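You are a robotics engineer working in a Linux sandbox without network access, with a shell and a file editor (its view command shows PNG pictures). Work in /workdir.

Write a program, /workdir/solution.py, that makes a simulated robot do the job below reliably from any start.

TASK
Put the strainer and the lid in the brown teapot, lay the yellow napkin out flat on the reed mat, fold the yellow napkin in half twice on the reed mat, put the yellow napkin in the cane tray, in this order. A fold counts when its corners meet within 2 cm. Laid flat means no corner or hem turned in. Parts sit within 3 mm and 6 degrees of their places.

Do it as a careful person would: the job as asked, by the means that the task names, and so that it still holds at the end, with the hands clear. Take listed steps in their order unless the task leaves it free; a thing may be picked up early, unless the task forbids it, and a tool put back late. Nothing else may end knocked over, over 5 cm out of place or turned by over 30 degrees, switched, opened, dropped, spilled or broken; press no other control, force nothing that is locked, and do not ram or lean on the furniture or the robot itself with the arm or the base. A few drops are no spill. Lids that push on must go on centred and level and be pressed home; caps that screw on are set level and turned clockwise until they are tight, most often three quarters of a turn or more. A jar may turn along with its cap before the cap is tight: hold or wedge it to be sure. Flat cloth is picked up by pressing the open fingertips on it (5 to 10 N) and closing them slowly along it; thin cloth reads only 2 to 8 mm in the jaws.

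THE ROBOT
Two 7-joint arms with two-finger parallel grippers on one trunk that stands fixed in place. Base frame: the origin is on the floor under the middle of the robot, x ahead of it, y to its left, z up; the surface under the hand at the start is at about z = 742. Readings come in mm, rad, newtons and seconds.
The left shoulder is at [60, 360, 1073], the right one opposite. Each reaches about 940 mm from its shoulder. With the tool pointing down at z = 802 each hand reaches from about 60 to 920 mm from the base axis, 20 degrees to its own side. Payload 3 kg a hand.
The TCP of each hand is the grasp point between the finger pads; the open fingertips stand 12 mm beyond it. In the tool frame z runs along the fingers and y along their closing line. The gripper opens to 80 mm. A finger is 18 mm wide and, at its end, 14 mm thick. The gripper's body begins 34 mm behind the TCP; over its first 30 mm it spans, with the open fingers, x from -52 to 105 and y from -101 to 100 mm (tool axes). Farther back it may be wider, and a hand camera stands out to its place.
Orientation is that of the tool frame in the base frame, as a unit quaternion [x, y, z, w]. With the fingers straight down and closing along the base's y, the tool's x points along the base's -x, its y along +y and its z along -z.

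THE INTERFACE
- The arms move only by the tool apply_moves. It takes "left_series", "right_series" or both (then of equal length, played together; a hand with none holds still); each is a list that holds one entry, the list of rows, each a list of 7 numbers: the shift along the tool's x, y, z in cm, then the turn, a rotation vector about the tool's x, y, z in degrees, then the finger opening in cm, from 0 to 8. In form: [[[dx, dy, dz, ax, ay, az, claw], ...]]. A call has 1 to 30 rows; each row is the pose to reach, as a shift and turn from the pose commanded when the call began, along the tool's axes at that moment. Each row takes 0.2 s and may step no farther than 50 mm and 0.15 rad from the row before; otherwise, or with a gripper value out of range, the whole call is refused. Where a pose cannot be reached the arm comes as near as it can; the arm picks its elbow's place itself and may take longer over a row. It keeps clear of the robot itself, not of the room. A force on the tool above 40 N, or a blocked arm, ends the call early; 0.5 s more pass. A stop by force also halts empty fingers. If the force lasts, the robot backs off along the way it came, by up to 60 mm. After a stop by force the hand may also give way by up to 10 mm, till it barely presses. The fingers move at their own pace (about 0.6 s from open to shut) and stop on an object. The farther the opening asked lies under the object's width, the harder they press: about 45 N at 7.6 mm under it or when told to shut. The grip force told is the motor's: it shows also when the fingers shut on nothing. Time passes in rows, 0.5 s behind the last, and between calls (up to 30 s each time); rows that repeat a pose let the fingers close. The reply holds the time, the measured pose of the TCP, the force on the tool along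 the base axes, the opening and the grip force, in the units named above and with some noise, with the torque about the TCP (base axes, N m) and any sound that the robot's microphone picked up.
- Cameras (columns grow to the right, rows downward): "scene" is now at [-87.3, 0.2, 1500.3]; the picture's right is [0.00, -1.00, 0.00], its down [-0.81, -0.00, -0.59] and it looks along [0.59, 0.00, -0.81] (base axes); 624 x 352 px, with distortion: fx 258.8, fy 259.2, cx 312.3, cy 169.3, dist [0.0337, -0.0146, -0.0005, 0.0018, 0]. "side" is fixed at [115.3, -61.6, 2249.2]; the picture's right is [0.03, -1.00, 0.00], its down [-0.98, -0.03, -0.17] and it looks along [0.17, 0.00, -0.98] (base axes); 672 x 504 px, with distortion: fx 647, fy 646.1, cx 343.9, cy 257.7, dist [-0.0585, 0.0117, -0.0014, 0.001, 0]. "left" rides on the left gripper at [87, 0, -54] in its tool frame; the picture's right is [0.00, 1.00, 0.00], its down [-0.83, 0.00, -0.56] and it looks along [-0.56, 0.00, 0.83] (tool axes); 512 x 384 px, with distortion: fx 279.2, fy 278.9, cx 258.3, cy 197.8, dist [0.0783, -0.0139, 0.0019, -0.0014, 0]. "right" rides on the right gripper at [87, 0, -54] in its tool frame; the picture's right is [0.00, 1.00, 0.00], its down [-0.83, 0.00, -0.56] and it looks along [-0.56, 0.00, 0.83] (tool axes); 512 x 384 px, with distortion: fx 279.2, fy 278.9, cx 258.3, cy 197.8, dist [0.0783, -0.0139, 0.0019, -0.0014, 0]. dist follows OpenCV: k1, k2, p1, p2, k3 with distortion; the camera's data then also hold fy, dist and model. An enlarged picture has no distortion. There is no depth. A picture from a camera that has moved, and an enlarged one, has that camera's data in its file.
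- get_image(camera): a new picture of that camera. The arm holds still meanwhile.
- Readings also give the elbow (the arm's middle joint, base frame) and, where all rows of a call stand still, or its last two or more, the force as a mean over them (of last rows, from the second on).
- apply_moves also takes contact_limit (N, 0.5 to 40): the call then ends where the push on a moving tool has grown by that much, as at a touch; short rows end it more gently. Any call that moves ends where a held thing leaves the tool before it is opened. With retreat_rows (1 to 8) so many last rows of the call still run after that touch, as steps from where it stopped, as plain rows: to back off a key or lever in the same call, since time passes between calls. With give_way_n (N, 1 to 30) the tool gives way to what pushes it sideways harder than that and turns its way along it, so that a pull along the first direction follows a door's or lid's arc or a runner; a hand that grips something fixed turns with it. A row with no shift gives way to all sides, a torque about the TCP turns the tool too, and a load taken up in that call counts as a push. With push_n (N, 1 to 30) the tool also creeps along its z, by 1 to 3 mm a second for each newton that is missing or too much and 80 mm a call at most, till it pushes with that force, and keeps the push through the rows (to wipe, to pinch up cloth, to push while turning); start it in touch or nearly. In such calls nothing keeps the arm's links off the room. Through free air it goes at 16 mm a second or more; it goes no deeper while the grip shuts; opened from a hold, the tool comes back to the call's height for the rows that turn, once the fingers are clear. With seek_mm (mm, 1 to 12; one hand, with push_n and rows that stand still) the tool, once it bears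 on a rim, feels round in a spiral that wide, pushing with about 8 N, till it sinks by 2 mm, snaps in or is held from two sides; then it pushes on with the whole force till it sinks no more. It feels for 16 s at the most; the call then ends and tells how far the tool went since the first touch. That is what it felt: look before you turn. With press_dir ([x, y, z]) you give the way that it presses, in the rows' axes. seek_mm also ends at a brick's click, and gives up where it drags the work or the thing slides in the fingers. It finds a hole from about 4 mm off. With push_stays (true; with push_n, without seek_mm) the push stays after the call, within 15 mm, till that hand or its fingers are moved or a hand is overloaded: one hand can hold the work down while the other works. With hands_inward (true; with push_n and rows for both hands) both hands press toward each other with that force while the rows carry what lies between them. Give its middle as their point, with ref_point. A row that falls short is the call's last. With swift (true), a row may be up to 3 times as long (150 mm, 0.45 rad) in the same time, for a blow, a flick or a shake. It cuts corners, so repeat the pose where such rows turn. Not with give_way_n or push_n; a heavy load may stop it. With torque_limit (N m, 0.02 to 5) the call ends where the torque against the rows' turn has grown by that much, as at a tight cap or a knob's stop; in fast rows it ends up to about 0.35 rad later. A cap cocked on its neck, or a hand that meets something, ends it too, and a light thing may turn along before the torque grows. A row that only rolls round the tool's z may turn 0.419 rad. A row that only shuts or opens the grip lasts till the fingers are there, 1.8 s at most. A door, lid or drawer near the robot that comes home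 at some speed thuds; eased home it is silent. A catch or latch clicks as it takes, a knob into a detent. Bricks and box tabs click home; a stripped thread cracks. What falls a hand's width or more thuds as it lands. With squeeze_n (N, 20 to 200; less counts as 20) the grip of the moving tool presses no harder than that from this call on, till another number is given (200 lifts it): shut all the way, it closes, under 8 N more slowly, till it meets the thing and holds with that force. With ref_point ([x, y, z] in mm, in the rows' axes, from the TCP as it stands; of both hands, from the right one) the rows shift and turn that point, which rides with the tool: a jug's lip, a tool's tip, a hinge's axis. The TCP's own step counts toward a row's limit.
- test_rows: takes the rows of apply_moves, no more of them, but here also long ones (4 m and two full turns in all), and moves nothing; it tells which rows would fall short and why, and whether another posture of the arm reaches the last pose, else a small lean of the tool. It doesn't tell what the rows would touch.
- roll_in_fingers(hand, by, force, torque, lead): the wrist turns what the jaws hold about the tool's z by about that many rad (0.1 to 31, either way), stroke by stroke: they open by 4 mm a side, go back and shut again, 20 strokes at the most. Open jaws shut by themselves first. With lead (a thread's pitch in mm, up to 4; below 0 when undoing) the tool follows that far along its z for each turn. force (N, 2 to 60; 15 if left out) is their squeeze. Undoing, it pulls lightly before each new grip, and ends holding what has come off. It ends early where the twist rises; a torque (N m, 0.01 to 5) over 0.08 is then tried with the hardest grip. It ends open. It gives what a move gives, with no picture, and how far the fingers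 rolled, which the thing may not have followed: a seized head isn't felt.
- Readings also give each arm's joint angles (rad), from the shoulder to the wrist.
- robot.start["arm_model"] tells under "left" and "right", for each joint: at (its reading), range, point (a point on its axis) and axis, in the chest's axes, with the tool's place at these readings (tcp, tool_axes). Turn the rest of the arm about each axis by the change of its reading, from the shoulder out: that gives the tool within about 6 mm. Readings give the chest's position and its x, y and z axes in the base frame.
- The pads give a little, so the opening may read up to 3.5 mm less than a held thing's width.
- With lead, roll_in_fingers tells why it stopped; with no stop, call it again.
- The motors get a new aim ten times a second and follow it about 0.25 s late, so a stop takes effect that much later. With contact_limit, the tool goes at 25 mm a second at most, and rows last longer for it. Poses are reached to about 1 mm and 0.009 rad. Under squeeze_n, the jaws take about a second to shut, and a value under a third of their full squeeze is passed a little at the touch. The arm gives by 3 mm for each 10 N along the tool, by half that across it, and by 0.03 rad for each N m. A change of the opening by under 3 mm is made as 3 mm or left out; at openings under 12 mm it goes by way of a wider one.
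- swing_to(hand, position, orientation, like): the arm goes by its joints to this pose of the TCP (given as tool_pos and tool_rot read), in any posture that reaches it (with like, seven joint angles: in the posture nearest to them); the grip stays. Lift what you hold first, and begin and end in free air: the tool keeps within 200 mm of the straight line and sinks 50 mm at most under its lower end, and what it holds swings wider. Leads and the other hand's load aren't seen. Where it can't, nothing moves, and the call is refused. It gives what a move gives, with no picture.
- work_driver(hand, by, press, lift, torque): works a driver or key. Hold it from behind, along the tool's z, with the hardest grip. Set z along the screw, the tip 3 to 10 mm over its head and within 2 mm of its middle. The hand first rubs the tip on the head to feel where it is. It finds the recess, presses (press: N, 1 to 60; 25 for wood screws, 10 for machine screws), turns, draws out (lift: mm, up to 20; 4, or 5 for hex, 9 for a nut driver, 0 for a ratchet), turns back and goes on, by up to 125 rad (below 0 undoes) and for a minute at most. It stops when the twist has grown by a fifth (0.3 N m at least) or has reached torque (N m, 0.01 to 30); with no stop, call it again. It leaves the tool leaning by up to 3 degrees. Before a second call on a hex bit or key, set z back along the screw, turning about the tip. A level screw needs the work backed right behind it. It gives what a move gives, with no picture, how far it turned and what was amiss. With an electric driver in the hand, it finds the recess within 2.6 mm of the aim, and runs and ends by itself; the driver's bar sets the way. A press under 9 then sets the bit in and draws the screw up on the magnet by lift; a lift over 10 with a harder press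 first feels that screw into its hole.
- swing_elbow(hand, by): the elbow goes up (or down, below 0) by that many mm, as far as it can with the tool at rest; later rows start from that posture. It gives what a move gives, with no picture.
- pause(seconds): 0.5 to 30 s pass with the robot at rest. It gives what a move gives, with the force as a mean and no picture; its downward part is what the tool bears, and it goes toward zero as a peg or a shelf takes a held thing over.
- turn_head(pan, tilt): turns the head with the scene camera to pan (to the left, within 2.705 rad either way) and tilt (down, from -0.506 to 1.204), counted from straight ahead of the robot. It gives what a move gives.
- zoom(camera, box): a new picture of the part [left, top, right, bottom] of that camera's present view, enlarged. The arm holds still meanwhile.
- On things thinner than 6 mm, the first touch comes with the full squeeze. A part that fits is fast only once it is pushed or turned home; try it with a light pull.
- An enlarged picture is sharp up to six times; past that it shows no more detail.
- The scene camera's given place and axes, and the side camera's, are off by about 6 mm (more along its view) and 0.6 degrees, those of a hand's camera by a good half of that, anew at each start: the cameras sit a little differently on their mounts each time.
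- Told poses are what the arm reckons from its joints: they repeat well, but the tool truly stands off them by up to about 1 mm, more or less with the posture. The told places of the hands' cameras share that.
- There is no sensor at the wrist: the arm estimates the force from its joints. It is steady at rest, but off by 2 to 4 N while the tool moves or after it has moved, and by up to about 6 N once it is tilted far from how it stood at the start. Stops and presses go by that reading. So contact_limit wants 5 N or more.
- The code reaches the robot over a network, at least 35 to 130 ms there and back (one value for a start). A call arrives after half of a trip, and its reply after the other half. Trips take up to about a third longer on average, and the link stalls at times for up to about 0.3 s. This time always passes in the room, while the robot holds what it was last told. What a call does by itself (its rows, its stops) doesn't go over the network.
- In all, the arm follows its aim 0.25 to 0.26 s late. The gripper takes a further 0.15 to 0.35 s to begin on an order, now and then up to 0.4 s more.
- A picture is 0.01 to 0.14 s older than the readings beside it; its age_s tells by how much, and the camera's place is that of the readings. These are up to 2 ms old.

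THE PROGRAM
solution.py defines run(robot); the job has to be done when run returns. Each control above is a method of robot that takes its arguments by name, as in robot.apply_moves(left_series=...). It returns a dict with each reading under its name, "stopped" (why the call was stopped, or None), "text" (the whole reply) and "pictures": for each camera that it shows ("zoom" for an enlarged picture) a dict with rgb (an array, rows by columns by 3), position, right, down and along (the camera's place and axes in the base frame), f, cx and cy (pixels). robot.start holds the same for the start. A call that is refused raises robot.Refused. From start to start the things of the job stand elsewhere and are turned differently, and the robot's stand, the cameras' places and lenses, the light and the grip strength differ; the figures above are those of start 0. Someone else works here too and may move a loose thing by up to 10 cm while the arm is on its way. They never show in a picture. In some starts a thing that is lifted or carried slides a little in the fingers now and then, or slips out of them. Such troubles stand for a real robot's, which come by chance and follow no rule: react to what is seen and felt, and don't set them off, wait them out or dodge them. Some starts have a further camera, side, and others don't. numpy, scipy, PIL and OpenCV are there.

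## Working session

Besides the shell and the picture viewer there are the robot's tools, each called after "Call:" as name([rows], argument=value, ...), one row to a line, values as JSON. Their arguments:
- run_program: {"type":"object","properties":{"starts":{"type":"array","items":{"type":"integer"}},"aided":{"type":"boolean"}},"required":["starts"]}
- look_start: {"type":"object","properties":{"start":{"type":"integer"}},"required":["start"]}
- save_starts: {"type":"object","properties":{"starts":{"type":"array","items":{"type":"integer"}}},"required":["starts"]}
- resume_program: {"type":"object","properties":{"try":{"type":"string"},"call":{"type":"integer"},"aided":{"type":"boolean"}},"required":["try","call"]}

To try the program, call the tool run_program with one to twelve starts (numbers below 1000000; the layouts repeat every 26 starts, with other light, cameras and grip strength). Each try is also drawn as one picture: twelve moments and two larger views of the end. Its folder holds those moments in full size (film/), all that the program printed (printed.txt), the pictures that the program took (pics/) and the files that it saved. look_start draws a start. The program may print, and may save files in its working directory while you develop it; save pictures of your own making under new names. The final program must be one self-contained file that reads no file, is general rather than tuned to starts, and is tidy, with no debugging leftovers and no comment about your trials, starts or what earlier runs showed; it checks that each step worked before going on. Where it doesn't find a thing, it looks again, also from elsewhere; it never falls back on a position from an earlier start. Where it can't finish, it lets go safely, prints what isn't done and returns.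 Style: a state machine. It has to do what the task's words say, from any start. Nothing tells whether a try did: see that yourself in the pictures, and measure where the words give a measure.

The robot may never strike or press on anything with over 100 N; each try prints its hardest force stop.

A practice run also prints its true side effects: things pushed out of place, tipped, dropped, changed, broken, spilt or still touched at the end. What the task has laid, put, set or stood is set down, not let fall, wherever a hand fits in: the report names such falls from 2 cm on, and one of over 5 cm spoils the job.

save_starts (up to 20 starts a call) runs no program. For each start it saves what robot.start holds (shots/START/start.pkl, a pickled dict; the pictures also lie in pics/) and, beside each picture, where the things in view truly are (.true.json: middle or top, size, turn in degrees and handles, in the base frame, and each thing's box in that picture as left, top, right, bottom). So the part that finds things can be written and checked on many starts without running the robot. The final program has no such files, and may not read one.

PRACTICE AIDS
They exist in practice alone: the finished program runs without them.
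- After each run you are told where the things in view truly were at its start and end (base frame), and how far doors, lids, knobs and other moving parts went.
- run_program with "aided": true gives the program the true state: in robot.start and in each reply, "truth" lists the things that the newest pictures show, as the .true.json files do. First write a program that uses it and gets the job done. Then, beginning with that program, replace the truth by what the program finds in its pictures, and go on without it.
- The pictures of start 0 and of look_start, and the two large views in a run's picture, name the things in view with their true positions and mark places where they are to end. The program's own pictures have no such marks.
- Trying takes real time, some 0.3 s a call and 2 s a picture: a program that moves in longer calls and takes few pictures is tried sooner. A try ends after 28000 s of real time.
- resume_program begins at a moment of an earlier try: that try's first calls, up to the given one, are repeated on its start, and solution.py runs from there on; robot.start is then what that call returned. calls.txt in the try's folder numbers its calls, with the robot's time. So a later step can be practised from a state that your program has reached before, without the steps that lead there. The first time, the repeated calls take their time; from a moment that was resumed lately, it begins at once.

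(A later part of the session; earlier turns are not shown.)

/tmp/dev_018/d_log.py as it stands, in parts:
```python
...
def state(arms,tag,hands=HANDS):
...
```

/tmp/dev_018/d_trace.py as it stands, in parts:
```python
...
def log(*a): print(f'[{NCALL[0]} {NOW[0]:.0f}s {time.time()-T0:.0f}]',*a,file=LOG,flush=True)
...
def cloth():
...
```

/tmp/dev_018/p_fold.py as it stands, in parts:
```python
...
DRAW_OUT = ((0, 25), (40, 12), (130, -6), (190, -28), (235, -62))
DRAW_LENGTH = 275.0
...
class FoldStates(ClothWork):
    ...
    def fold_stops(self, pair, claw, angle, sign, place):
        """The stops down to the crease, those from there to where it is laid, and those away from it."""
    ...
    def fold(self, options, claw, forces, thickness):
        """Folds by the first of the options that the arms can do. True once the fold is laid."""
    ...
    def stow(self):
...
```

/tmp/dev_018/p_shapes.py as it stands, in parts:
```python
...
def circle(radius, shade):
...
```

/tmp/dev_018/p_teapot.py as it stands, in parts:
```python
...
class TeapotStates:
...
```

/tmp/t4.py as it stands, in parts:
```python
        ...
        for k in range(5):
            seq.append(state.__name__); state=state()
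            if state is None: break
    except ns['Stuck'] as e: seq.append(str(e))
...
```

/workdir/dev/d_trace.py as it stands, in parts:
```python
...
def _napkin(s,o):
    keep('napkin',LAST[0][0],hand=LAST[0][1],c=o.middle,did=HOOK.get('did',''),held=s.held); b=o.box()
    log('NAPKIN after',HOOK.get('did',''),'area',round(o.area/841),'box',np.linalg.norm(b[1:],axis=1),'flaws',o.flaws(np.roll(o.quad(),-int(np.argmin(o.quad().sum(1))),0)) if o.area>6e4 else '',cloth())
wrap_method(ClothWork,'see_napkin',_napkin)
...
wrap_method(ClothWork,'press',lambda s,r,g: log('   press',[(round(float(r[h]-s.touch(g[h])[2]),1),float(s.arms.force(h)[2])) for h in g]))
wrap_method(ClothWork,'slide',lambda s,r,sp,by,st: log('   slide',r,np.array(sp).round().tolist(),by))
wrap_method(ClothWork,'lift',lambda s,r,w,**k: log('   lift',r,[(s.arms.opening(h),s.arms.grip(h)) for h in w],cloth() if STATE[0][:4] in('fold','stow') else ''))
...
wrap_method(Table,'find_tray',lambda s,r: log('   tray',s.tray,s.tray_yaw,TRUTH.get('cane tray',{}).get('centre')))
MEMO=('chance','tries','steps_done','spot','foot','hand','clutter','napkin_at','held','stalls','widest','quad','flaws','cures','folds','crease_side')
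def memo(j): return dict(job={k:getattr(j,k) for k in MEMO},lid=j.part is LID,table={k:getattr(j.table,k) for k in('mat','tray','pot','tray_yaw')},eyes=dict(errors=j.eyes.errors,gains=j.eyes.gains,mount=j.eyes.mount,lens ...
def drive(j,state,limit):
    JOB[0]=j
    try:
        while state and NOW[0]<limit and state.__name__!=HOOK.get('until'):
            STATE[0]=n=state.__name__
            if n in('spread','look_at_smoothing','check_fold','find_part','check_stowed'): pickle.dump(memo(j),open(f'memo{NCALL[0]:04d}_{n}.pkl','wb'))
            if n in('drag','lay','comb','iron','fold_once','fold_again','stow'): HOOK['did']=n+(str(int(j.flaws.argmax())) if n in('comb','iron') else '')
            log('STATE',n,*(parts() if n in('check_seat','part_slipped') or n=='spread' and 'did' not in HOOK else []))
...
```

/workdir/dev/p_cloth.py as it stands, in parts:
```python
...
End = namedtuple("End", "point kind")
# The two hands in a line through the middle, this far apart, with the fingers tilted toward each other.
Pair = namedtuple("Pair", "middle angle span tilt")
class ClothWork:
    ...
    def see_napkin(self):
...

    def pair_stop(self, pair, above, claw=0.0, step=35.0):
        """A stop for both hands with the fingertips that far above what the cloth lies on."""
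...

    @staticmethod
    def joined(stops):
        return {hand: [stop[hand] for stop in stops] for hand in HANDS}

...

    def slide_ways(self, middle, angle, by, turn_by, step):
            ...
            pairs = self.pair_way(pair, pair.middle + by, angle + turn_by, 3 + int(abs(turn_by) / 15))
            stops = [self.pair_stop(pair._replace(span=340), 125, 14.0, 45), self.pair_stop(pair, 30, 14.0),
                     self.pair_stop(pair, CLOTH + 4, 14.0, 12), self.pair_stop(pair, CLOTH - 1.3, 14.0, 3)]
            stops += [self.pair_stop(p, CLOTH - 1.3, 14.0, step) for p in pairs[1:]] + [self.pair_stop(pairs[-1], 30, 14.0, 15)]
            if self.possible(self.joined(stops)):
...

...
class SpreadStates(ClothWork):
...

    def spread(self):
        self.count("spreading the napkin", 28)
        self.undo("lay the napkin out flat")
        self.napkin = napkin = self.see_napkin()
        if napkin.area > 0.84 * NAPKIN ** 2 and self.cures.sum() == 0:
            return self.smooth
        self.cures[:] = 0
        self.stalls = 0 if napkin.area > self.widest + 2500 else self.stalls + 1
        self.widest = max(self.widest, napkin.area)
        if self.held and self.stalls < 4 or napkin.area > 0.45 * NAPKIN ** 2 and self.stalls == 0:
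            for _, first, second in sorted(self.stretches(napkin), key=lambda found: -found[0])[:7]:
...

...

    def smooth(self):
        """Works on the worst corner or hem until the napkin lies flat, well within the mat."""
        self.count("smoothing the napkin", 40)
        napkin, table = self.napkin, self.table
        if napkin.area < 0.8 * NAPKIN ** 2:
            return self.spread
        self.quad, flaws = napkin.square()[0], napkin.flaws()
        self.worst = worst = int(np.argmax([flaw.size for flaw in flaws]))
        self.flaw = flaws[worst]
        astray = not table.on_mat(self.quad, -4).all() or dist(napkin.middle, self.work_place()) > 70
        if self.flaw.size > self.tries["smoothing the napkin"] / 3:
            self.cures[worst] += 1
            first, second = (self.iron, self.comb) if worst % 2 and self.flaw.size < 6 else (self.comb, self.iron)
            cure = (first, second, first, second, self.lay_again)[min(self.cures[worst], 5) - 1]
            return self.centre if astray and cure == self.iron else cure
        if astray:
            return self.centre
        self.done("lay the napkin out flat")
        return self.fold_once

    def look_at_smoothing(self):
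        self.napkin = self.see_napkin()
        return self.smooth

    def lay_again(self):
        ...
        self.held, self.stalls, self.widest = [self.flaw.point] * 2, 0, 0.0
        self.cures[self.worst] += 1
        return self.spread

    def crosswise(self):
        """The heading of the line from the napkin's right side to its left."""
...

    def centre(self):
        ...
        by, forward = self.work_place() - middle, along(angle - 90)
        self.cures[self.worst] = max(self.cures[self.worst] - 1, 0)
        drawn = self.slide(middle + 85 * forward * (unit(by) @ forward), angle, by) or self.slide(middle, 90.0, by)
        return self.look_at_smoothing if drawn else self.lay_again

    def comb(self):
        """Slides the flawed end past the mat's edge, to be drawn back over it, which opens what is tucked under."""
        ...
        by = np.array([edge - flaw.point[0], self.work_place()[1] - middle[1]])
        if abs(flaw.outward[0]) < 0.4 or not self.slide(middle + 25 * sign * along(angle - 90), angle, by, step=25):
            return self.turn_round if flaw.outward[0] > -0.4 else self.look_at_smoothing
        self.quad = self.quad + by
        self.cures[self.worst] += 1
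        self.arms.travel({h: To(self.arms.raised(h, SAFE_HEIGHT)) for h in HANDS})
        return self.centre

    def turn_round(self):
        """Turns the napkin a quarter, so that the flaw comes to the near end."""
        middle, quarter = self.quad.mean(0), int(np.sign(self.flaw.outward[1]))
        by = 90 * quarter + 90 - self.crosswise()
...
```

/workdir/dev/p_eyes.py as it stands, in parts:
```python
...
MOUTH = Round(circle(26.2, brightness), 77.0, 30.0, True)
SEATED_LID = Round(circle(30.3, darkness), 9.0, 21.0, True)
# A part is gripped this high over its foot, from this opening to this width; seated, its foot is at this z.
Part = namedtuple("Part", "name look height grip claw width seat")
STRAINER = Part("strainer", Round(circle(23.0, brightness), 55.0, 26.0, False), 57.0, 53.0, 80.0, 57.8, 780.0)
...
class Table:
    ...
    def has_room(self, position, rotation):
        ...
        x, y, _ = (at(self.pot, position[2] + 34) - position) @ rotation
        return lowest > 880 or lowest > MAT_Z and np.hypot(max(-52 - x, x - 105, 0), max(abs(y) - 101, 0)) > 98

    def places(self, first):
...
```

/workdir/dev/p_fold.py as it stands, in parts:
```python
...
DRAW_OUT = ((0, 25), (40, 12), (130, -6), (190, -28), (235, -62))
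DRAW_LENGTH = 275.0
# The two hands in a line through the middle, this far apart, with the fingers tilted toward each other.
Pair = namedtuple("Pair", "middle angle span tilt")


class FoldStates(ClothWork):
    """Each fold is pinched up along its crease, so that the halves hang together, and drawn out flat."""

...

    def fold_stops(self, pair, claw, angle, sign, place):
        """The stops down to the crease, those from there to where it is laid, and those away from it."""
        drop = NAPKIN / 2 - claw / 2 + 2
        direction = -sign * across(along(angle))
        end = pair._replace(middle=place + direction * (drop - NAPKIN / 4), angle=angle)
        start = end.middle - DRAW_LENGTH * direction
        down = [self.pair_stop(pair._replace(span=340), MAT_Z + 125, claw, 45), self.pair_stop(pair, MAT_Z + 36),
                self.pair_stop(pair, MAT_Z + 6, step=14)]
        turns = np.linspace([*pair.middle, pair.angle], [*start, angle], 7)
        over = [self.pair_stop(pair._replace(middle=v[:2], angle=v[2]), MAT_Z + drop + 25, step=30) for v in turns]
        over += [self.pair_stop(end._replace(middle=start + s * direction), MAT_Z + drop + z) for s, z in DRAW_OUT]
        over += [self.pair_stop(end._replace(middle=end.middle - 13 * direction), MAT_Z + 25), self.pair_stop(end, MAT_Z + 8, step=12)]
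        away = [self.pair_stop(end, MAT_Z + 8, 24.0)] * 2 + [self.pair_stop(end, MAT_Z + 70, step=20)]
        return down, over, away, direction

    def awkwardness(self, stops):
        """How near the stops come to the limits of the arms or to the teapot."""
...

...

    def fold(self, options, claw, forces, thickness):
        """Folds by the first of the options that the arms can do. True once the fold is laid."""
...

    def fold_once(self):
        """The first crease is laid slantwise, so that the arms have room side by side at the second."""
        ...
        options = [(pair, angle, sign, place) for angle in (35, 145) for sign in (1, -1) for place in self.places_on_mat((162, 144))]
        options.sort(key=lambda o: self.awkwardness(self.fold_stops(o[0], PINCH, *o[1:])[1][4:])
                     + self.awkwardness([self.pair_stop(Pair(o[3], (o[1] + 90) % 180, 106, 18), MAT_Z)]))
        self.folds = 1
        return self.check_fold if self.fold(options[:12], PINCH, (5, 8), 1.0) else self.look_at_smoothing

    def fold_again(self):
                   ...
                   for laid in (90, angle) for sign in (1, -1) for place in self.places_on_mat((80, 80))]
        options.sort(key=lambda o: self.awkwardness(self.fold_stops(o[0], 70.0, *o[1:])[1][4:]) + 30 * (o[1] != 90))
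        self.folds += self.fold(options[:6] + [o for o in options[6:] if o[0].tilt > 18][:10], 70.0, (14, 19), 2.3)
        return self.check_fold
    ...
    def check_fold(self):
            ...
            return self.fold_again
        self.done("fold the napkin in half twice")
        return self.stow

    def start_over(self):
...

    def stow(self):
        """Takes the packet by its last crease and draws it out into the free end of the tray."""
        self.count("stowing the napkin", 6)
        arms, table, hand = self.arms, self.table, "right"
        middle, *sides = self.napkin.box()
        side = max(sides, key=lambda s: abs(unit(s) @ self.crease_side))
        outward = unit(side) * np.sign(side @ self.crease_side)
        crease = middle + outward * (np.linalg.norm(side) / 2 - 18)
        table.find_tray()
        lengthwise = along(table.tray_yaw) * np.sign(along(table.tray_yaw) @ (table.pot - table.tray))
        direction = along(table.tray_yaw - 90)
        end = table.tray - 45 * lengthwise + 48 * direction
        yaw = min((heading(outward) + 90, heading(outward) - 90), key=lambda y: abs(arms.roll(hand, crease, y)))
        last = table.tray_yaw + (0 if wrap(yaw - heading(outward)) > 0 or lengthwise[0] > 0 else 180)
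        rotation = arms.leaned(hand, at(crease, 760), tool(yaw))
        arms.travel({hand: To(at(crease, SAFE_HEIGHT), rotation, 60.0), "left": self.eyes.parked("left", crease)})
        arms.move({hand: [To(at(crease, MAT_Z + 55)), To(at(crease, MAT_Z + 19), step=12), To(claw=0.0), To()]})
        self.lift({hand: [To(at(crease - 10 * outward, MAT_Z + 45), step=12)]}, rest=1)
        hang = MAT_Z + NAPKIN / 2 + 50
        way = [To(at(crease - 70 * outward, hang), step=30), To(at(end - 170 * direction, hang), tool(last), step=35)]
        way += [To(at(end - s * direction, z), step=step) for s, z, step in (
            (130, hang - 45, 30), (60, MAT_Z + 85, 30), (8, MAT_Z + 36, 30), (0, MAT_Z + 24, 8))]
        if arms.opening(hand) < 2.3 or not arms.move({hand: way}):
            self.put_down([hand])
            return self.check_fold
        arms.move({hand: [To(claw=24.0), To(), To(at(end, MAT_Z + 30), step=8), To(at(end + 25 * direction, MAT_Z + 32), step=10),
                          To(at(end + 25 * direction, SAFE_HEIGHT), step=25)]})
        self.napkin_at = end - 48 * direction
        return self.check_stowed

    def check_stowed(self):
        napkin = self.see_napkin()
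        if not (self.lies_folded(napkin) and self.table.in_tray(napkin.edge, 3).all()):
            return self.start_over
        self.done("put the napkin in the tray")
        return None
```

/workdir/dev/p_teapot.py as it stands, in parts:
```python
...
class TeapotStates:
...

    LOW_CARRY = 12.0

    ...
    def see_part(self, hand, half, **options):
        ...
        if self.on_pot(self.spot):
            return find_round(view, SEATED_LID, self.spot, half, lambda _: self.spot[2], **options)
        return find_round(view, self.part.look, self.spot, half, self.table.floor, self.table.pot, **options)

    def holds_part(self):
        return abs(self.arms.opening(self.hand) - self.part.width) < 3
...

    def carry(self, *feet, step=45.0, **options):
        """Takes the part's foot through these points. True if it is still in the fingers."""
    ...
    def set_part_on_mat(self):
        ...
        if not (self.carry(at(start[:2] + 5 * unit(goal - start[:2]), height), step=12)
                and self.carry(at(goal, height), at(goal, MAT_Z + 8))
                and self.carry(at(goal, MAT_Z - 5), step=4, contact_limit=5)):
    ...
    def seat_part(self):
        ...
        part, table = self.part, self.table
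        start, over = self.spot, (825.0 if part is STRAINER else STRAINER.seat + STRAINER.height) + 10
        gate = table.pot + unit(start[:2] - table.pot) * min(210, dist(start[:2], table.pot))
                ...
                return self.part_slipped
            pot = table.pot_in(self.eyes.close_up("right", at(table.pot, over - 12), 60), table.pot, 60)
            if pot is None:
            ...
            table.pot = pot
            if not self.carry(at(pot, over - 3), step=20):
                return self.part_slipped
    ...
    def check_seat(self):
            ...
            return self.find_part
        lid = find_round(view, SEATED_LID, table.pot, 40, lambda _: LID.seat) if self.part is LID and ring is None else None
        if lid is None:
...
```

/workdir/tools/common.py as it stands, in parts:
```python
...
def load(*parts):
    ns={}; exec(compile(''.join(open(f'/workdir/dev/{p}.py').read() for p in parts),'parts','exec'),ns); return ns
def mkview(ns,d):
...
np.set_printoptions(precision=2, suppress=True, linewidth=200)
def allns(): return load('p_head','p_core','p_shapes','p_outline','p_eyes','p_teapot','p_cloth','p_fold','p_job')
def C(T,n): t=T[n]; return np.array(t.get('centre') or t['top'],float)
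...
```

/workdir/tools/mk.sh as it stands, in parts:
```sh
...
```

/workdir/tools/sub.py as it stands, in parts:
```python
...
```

```bash
cd /workdir; cat >> tools/sub.py <<'E'
def between(p,a,b,new):
    f=f'/workdir/dev/{p}.py'; s=open(f).read(); i=s.index(a); j=s.index(b,i) if b else len(s); open(f,'w').write(s[:i]+new+s[j:])
E
python3 - <<'E'
import sys,re; sys.path.insert(0,'tools')
from sub import *
between('p_cloth','    def spread(self)','        self.stalls = 0 if','''    def spread(self):
        self.undo("lay the napkin out flat")
        self.napkin = self.see_napkin()
        return self.smooth if self.napkin.area > 0.84 * NAPKIN ** 2 else self.choose_hanging

    def choose_hanging(self):
        self.count("spreading the napkin", 30)
        napkin = self.napkin
        self.cures[:] = 0
''')
between('p_cloth','    def smooth(','    def crosswise','''    def smooth(self):
        """Works on the worst corner or hem until the napkin lies flat, well within the mat."""
        self.count("smoothing the napkin", 40)
        napkin = self.napkin
        self.quad, flaws = napkin.square()[0], napkin.flaws()
        self.worst = int(np.argmax([flaw.size for flaw in flaws]))
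        self.flaw = flaws[self.worst]
        astray = not self.table.on_mat(self.quad, -4).all() or dist(napkin.middle, self.work_place()) > 70
        if self.flaw.size > self.tries["smoothing the napkin"] / 3:
            cures = (self.iron, self.comb) if self.worst % 2 and self.flaw.size < 6 else (self.comb, self.iron)
            cure = (*cures, *cures, self.lay_again)[self.cures[self.worst]]
            return self.centre if astray and cure == self.iron else cure
        if astray:
            return self.centre
        self.done("lay the napkin out flat")
        return self.fold_once

    def lay_again(self):
        """Has the napkin hung by the corners that lie well."""
        self.held, self.stalls, self.widest = [self.flaw.point] * 2, 0, 0.0
        return self.choose_hanging

''')
sub('p_cloth',("        self.cures[self.worst] = max(self.cures[self.worst] - 1, 0)\n",""),
("return self.look_at_smoothing if drawn else self.lay_again","return self.spread if drawn else self.lay_again"),
("""        if abs(flaw.outward[0]) < 0.4 or not self.slide(middle + 25 * sign * along(angle - 90), angle, by, step=25):
            return self.turn_round if flaw.outward[0] > -0.4 else self.look_at_smoothing
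""","""        if abs(flaw.outward[0]) < 0.4 or not self.slide(middle + 25 * sign * along(angle - 90), angle, by, step=25):
            return self.turn_round
"""),
("""        self.arms.travel({h: To(self.arms.raised(h, SAFE_HEIGHT)) for h in HANDS})
        if any(self.slide(middle, angle - by / 2, self.work_place() - middle, by) for angle in (90, 75, 105)):
            self.cures[self.worst] -= 1
            self.cures = np.roll(self.cures, 2 * quarter)
        return self.look_at_smoothing
""","""        if self.flaw.outward[0] > -0.4 and any(
                self.slide(middle, angle - by / 2, self.work_place() - middle, by) for angle in (90, 105, 75)):
            self.cures = np.roll(self.cures, 2 * quarter)
        else:
            self.cures[self.worst] += 1
        return self.spread
"""),
("""                break
        return self.look_at_smoothing
""","""                break
        self.cures[self.worst] += 1
        return self.spread
"""))
between('p_fold','# The two hands in a line','class FoldStates','\n\n')
between('p_fold','    def pair_stop','    def awkwardness','''    def fold_stops(self, pair, claw, angle, sign, place):
        """The stops down to the crease, those from there to where it is laid, and those away from it."""
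        drop = NAPKIN / 2 - claw / 2 + 2
        direction = -sign * across(along(angle))
        end = pair._replace(middle=place + direction * (drop - NAPKIN / 4), angle=angle)
        start = end.middle - DRAW_LENGTH * direction
        down = [self.pair_stop(pair._replace(span=340), 125, claw, 45), self.pair_stop(pair, 36, claw), self.pair_stop(pair, 6, claw, 14)]
        over = [self.pair_stop(p, drop + 25, step=30) for p in self.pair_way(pair, start, angle, 7)]
        over += 4 * over[-1:] + [self.pair_stop(end._replace(middle=start + s * direction), drop + z, step=28) for s, z in DRAW_OUT]
        over += [self.pair_stop(end._replace(middle=end.middle - 13 * direction), 25, step=22), self.pair_stop(end, 8, step=12)]
        away = [self.pair_stop(end, 8, 24.0)] * 2 + [self.pair_stop(end, 70, 24.0, 20)]
        return down, over, away, direction

''')
between('p_fold','    def fold(self','    def fold_once','''    def fold(self, options, crease):
        """Folds by the first of the options that the arms can do. True once the fold is laid."""
        arms = self.arms
        for pair, angle, sign, place in options:
            down, over, away, direction = self.fold_stops(pair, crease.claw, angle, sign, place)
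            if self.possible(self.joined(down + over + away)):
                break
        else:
            raise Stuck("the arms cannot reach to fold the napkin")
        if not (arms.move(self.joined(down)) and self.gather(pair, crease)):
            return False
        if not arms.move(self.joined(over)):
            self.put_down(HANDS)
            return False
        arms.move(self.joined(away))
        self.napkin_at, self.crease_side = place, direction
        return True

    def gather(self, pair, crease):
        """Pinches up the crease with both hands; lets it down and tries again if a hand has too little or a double pleat."""
        arms, claw, force = self.arms, crease.claw, crease.force
        for last in (False, False, True):
            closing = [To(claw=c) for c in np.linspace(claw, 0, int(claw / 6) + 1)[1:]]
            arms.move({h: 5 * [To()] + closing + 2 * [To()] for h in HANDS}, push_n=force,
                      press_dir=(arms.aim["left"][1].T @ -UP).tolist())
            self.lift(self.joined([self.pair_stop(pair, 5, step=3)] * 2 + [self.pair_stop(pair, 25, step=8)]), rest=2)
            thin, thick = sorted(arms.opening(h) for h in HANDS)
            if thin > crease.thinnest and (last or thick < crease.thickest):
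                return True
            arms.move(self.joined([self.pair_stop(pair, 1, step=8)] + [self.pair_stop(pair, 1, min(claw + 10, 80))] * 3
                                  + [self.pair_stop(pair, 14, min(claw + 10, 80), 6)]))
            claw, force = (claw - 6, force) if thin > crease.thinnest else (claw, force + 3)
            arms.move(self.joined([self.pair_stop(pair, 14, claw), self.pair_stop(pair, 6, claw, 6)]))
        return False

''')
sub('p_fold',("DRAW_LENGTH = 275.0\n",'''DRAW_LENGTH = 275.0
# A crease is gathered from this opening, pressing with this force, and then reads between these widths in the jaws.
Crease = namedtuple("Crease", "claw force thinnest thickest")
FIRST_CREASE, SECOND_CREASE = Crease(PINCH, 5, 1.0, 3.5), Crease(70.0, 14, 2.3, 6.0)
'''),
("Pair(o[3], (o[1] + 90) % 180, 106, 18), MAT_Z)","Pair(o[3], (o[1] + 90) % 180, 106, 18), 0)"),
("self.fold(options[:12], PINCH, (5, 8), 1.0) else self.look_at_smoothing","self.fold(options[:12], FIRST_CREASE) else self.spread"),
("[:10], 70.0, (14, 19), 2.3)","[:10], SECOND_CREASE)"),("self.fold_stops(o[0], 70.0,","self.fold_stops(o[0], SECOND_CREASE.claw,"),
("self.fold_stops(o[0], PINCH,","self.fold_stops(o[0], FIRST_CREASE.claw,"),
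("        self.cures[:] = 0\n",""))
between('p_fold','    def stow(self','    def check_stowed','''    def stow(self):
        """Takes the packet by its last crease and draws it over the rim into the free end of the tray."""
        self.count("stowing the napkin", 6)
        arms, table, hand = self.arms, self.table, "right"
        middle, *sides = self.napkin.box()
        side = max(sides, key=lambda s: abs(unit(s) @ self.crease_side))
        outward = unit(side) * np.sign(side @ self.crease_side)
        edge = self.napkin.nearest(middle + outward * np.linalg.norm(side) / 2)
        if not self.scoop(hand, edge, outward):
            return self.check_fold
        direction = along(table.tray_yaw - 90)
        end = table.tray - 50 * along(table.tray_yaw) + (NAPKIN / 4 - SCOOP) * direction
        drop = MAT_Z + FINGERTIP + NAPKIN / 2 - SCOOP
        way = [To(at(edge - 60 * outward, drop + 25), step=22), To(at(end - 300 * direction, drop + 25), tool(table.tray_yaw), step=25)]
        way += 4 * [To()] + [To(at(end - s * direction, z), step=step) for s, z, step in (
            (260, drop + 12, 22), (180, drop - 8, 22), (110, drop - 22, 22), (50, drop - 60, 18), (10, TRAY_Z + 38, 18), (0, TRAY_Z + 21, 8))]
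        if not arms.move({hand: way}):
            self.put_down([hand])
            return self.check_fold
        arms.move({hand: [To(claw=24.0), To(), To(at(end, TRAY_Z + 27), step=8), To(at(end + 25 * direction, TRAY_Z + 29), step=10),
                          To(at(end + 25 * direction, SAFE_HEIGHT), step=25)]})
        self.napkin_at = end - 48 * direction
        return self.check_stowed

    def scoop(self, hand, edge, outward):
        """One finger pins the packet down while the other sweeps its folded edge up against it. True if all layers are held."""
        arms, claw = self.arms, 2 * SCOOP
        yaw = min((heading(outward) + 90, heading(outward) - 90), key=lambda y: abs(arms.roll(hand, edge, y)))
        rotation = turn(at(across(outward), 0), 4) @ arms.leaned(hand, at(edge, 760), tool(yaw))
        z = MAT_Z + fingertip_drop(rotation, claw)
        arms.travel({hand: To(at(edge, SAFE_HEIGHT), rotation, claw), other(hand): self.eyes.parked(other(hand), edge)})
        arms.move({hand: [To(at(edge, z + 30)), To(at(edge, z + 8), step=12), To(at(edge, z - 0.5), step=3)]})
        arms.move({hand: [To(at(edge - (SCOOP - c / 2) * outward, z - 0.5), claw=c) for c in np.linspace(claw, 0, 8)[1:]] + 2 * [To()]})
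        self.lift({hand: [To(at(edge - (SCOOP + 6) * outward, z + 30), step=10)]}, rest=1)
        if arms.opening(hand) > SECOND_CREASE.thinnest:
            return True
        self.put_down([hand])
        return False

''')
sub('p_fold',("DRAW_LENGTH = 275.0\n","DRAW_LENGTH = 275.0\nSCOOP = 22.0              # mm of the packet's edge that are taken between the fingers\n"),
('''        self.done("fold the napkin in half twice")
''','''        self.done("fold the napkin in half twice")
        self.table.find_tray()
'''))
# teapot
sub('p_eyes',("SEATED_LID = Round(circle(30.3, darkness), 9.0, 21.0, True)\n","SEATED_LID = Round(circle(30.3, darkness), 9.0, 21.0, True)\nKNOB = Round(circle(6.0, not_brown), 33.0, 14.0, True)\n"))
sub('p_teapot',("LOW_CARRY = 12.0","LOW_CARRY = 16.0"),("def carry(self, *feet, step=45.0","def carry(self, *feet, step=28.0"),
("at(goal, MAT_Z + 8))","at(goal, MAT_Z + 13))"),("STRAINER.seat + STRAINER.height) + 10","STRAINER.seat + STRAINER.height) + 20"),
("at(table.pot, over - 12), 60)","at(table.pot, over - 22), 60)"),("self.carry(at(pot, over - 3), step=20)","self.carry(at(pot, over - 2), step=20)"),
("            return find_round(view, SEATED_LID, self.spot, half, lambda _: self.spot[2], **options)\n","            return self.lid_on_pot(view)\n"),
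("    def holds_part(self):",'''    def lid_on_pot(self, view):
        """The foot of the lid on the teapot, by its knob or else by its rim."""
        found = (find_round(view, look, self.table.pot, 25, lambda _: LID.seat, least=least) for look, least in ((KNOB, 0.6), (SEATED_LID, 0.35)))
        return next((foot for foot in found if foot is not None), None)

    def holds_part(self):'''),
("lid = find_round(view, SEATED_LID, table.pot, 40, lambda _: LID.seat) if","lid = self.lid_on_pot(view) if"))
sub('d_trace',("'flaws',o.flaws(np.roll(o.quad(),-int(np.argmin(o.quad().sum(1))),0)) if","'flaws',np.array([f.size for f in o.flaws()]) if"),
("lambda s,r,sp,by,st: log('   slide',r,np.array(sp).round().tolist(),by))","lambda s,r,*a,**k: log('   slide',r,*a))"),
("'quad','flaws','cures'","'quad','cures'"),("('spread','look_at_smoothing','check_fold'","('spread','check_fold'"),
("if n in('drag','lay','comb','iron','fold_once','fold_again','stow'): HOOK['did']=n+(str(int(j.flaws.argmax())) if n in('comb','iron') else '')",
 "if n in('drag','lay','comb','iron','turn_round','fold_once','fold_again','stow') or n=='centre' and prev!='comb': HOOK['did']=n+(str(j.worst) if n in('comb','iron') else '')"),
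("            state=state()\n","            state=state(); prev=n\n            if state is None and HOOK.get('again'): log('DONE',cloth()); j.tries.clear(); state=j.start_over\n"),
("    JOB[0]=j\n    try:","    JOB[0]=j; prev=''\n    try:"))
E
echo "HOOK['again']=True" > dev/x_again.py; tools/mk.sh 600 x_again.py; cat /tmp/t4.py; cat > /tmp/k1.py <<'E'
import sys; sys.path.insert(0,'/workdir/tools')
from common import *
ns=allns(); globals().update(ns)
for f in sorted(glob.glob('/workdir/runs/018*/v*check_seat*.pkl')):
    d=ld(ns,f); j=TeapotStates(); j.table=Table(None,None); j.table.pot=d['pot']; L=C(d['truth'],'brown teapot lid')
    r=[find_round(d['v'],l,d['pot'],25,lambda _:LID.seat,least=x) for l,x in((KNOB,.6),(SEATED_LID,.35))]
    print(f.split('/')[-2],L[2],*[None if x is None else x[:2]-L[:2] for x in r],find_round(d['v'],STRAINER.look,d['pot'],70,lambda _:780) is not None)
E
python3 /tmp/k1.py
```

```text
1569 ../solution.py
import sys; sys.path.insert(0,'/workdir/tools')
from common import *
import os, json, time
from fake import Fake
ns={}; os.makedirs('/tmp/fk_start0',exist_ok=True); os.chdir('/tmp/fk_start0'); open('log.txt','w')
exec(compile(open('/workdir/solution.py').read(),'solution.py','exec'),ns)
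for st in sys.argv[1:]:
  for f in sorted(glob.glob(f'/workdir/runs/009_start{st}/look*.pkl')):
    d=pickle.load(open(f,'rb')); fk=Fake(int(st),[f]); j=ns['Job'](ns['Spy'](fk)); ns['JOB'][0]=j
    mat=np.array(d['mat']['top'][:2]); t=j.table; t.mat=mat; t.tray=mat+(-18,-350); t.pot=mat+(105,-350); t.white={h:d['white'] for h in('left','right')}
    t.find_tray=lambda:None
    j.napkin_at=d['c']; j.held=[np.array([0,0.])]; j.steps_done=2
    state=j.spread; seq=[]; t0=time.time()
    try:
        for k in range(5):
            seq.append(state.__name__); state=state()
            if state is None: break
    except ns['Stuck'] as e: seq.append(str(e))
    print(f[-24:],d['truth']['lies_open'],seq,round(time.time()-t0,1))
018_start0 756.0 None None True
018_start1 756.0 None None True
018_start1 846.0 [-1.39 -0.61] [-1.23 -0.55] False
018_start11 756.0 None None True
018_start11 846.0 [-0.53 -0.03] [-0.61  0.03] False
018_start14 756.0 None None True
018_start14 846.0 [0.11 0.84] [-0.16  0.96] False
018_start19 756.0 None None True
018_start19 836.0 None None True
018_start2 756.0 None None True
018_start2 846.0 [-0.58  0.78] [-0.53  0.83] False
018_start25 756.0 None None True
018_start25 846.0 [-1.45  0.39] [-1.32  0.44] False
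018_start3 756.0 None None True
018_start3 846.0 [0.33 1.28] [0.   1.49] False
018_start4 756.0 None None True
018_start4 846.0 [1.   1.53] [1.09 1.61] False
018_start5 756.0 None None True
018_start5 846.0 [-1.53 -0.69] [-1.59 -0.71] False
018_start7 756.0 None None True
018_start7 846.0 [-1.55  0.  ] [-1.56  0.02] False
018_start9 756.0 None None True
018_start9 846.0 [0.01 1.41] [-0.03  1.44] False
```

```bash
cd /workdir; cat tools/fake.py; cat > tools/smoke.py <<'E'
# runs each cloth state once against a fake robot on saved looks, to catch crashes
import sys; sys.path.insert(0,'/workdir/tools')
from common import *
import os,time,traceback
from fake import Fake
ns={}; os.makedirs('/tmp/fk_start0',exist_ok=True); os.chdir('/tmp/fk_start0'); open('log.txt','w')
exec(compile(open('/workdir/solution.py').read(),'solution.py','exec'),ns); Plan,Outline=ns['Plan'],ns['Outline']
for f in sum((sorted(glob.glob(f'/workdir/runs/{a}*napkin.pkl')) for a in sys.argv[2:]),[]):
    d=ld(ns,f); st=int(re.findall(r'start(\d+)',f)[0])%26; j=ns['Job'](ns['Spy'](Fake(st,[]))); ns['JOB'][0]=j; t=j.table
    t.mat,t.tray,t.pot,t.tray_yaw=d['mat'],d['tray'],d['pot'],d['tray_yaw']; t.find_tray=lambda:None
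    j.napkin=o=t.napkin_in(d['v'],d['c'],280); j.see_napkin=lambda:o; j.napkin_at=o.middle; j.crease_side=np.array([1.,0]); j.folds=1; out=[]
    for n in sys.argv[1].split(','):
        try: r=getattr(j,n)(); out.append(f'{n}>{r and r.__name__}')
        except ns['Stuck'] as e: out.append(f'{n}:{e}')
    print(f[14:],d['truth']['yellow napkin']['lies_open'],*out)
E
```

```text
# a kinematic stand-in for the robot: catches coding slips before a real run
import sys,pickle,glob,json,os,numpy as np
from scipy.spatial.transform import Rotation
class Refused(Exception): pass
class Fake:
    Refused=Refused
    def __init__(s,start,looks):
        s.start=pickle.load(open(f'/workdir/shots/{start}/start.pkl','rb')); T={}
        for f in glob.glob(f'/workdir/shots/{start}/pics/*.true.json'):
            d=json.load(open(f))
            for t in (d if isinstance(d,list) else d.get('things',d)): T[t['name']]=t
        s.start['truth']=list(T.values()); s.r={k:v for k,v in s.start.items() if k!='pictures'}; s.looks=looks; s.k=0
    def out(s,**k): return {**s.r,'stopped':None,'text':'',**k}
    def apply_moves(s,left_series=None,right_series=None,**o):
        for h,ser in (('left',left_series),('right',right_series)):
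            if not ser: continue
            rows=np.array(ser[0]); assert len(rows)<=30; prev=np.zeros(7)
            for r in rows:
                assert np.linalg.norm(r[:3]-prev[:3])<=5.0*(3 if o.get('swift') else 1),('step',r,prev); assert 0<=r[6]<=8
                assert (Rotation.from_rotvec(prev[3:6],degrees=True).inv()*Rotation.from_rotvec(r[3:6],degrees=True)).magnitude()<=0.15*(3 if o.get('swift') else 1),('turn',r,prev); prev=r
            R=Rotation.from_quat(s.r[h+'_tool_rot']); s.r[h+'_tool_pos']=(np.array(s.r[h+'_tool_pos'])+R.apply(r[:3]*10)).tolist()
            s.r[h+'_tool_rot']=(R*Rotation.from_rotvec(r[3:6],degrees=True)).as_quat().tolist(); s.r[h+'_opening']=max(r[6]*10,2.0)
        s.r['t']=s.r['t']+0.2*len(rows)+0.6
        return s.out()
    def test_rows(s,**k): return {'text':'ok'}
    def swing_to(s,**k): return s.out()
    def pause(s,seconds): return s.out()
    def get_image(s,camera): return s.out(pictures=s.start['pictures'])
    def zoom(s,camera,box):
        if camera!='scene': s.k+=1
        v=pickle.load(open(s.looks[s.k%len(s.looks)],'rb'))['view']
        return s.out(pictures={'zoom':dict(rgb=v['rgb'],position=v['position'],right=v['axes'][0],down=v['axes'][1],along=v['axes'][2],f=v['focal'][0],cx=v['centre'][0],cy=v['centre'][1])})
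if __name__=='__main__':
    st=int(sys.argv[1]); looks=sorted(glob.glob(sys.argv[2])); os.makedirs(f'/tmp/fake_start{st}',exist_ok=True); os.chdir(f'/tmp/fake_start{st}'); open('log.txt','w')
    ns={}; exec(compile(open('/workdir/solution.py').read(),'solution.py','exec'),ns); ns['run'](Fake(st,looks))
```

```bash
cd /workdir; python3 tools/smoke.py smooth,comb,centre,turn_round,iron,fold_once,lay_again,choose_hanging 018_start2/v0284 018_start5/v0109 018_start25/v0131 018_start1/v0110 018_start14/v0147; python3 tools/smoke.py fold_again,stow,check_fold 018_start1/v0140 018_start25/v0180; grep -c "slide False" /tmp/fk_start0/log.txt
```

```text
018_start2/v0284_look_at_smoothing_napkin.pkl 0.96 smooth>comb comb>turn_round centre>spread turn_round>spread iron>spread fold_once>check_fold lay_again>choose_hanging choose_hanging>lay
018_start5/v0109_spread_napkin.pkl 0.86 smooth>comb comb>turn_round centre>lay_again turn_round>spread iron>spread fold_once:the arms cannot reach to fold the napkin lay_again>choose_hanging choose_hanging>lay
018_start25/v0131_look_at_smoothing_napkin.pkl 0.96 smooth>comb comb>turn_round centre>spread turn_round>spread iron>spread fold_once>check_fold lay_again>choose_hanging choose_hanging>lay
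018_start1/v0110_spread_napkin.pkl 0.92 smooth>comb comb>centre centre>spread turn_round>spread iron>spread fold_once>check_fold lay_again>choose_hanging choose_hanging>lay
018_start14/v0147_look_at_smoothing_napkin.pkl 0.95 smooth>iron comb>centre centre>spread turn_round>spread iron>spread fold_once>check_fold lay_again>choose_hanging choose_hanging>lay
018_start1/v0140_check_fold_napkin.pkl 0.49 fold_again>check_fold stow>check_fold check_fold>fold_again
018_start25/v0180_check_fold_napkin.pkl 0.49 fold_again>check_fold stow>check_fold check_fold>fold_again
0
```

```bash
cd /workdir; python3 - <<'E'
import sys,re; sys.path.insert(0,'tools')
from sub import *
sub('p_eyes',("        return lowest > 880 or lowest > MAT_Z and np.hypot(max(-52 - x, x - 105, 0), max(abs(y) - 101, 0)) > 98\n",
"        return lowest > MAT_Z and np.hypot(max(-52 - x, x - 105, 0), max(abs(y) - 101, 0)) >= np.interp(lowest, (830, 850, 875), (98, 45, 0))\n"))
sub('p_cloth',("""            stops = [self.pair_stop(pair._replace(span=340), 125, 14.0, 45), self.pair_stop(pair, 30, 14.0),
                     self.pair_stop(pair, CLOTH + 4, 14.0, 12), self.pair_stop(pair, CLOTH - 1.3, 14.0, 3)]
""","""            stops = self.pair_approach(pair, 14.0) + [self.pair_stop(pair, CLOTH - 1.3, 14.0, 3)]
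"""),
("    @staticmethod\n    def joined",'''    def pair_approach(self, pair, claw):
        """The stops from free air down to just above the cloth."""
        return [self.pair_stop(pair._replace(span=340), 125, claw, 45), self.pair_stop(pair, 80, claw, 45),
                self.pair_stop(pair, 32, claw), self.pair_stop(pair, 6, claw, 14)]

    @staticmethod
    def joined'''))
sub('p_fold',("        down = [self.pair_stop(pair._replace(span=340), 125, claw, 45), self.pair_stop(pair, 36, claw), self.pair_stop(pair, 6, claw, 14)]\n",""),
("return down, over, away, direction","return self.pair_approach(pair, claw), over, away, direction"))
E
tools/mk.sh 640 x_again.py; python3 tools/smoke.py smooth,comb,centre,turn_round,iron,fold_once 018_start5/v0109 018_start5/v0287 018_start4/v0145
```

```text
1572 ../solution.py
018_start5/v0109_spread_napkin.pkl 0.86 smooth>comb comb>centre centre>spread turn_round>spread iron>spread fold_once>check_fold
018_start5/v0287_look_at_smoothing_napkin.pkl 0.92 smooth>comb comb>centre centre>spread turn_round>spread iron>spread fold_once>check_fold
018_start4/v0145_look_at_smoothing_napkin.pkl 0.94 smooth>comb comb>centre centre>spread turn_round>spread iron>spread fold_once>check_fold
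```

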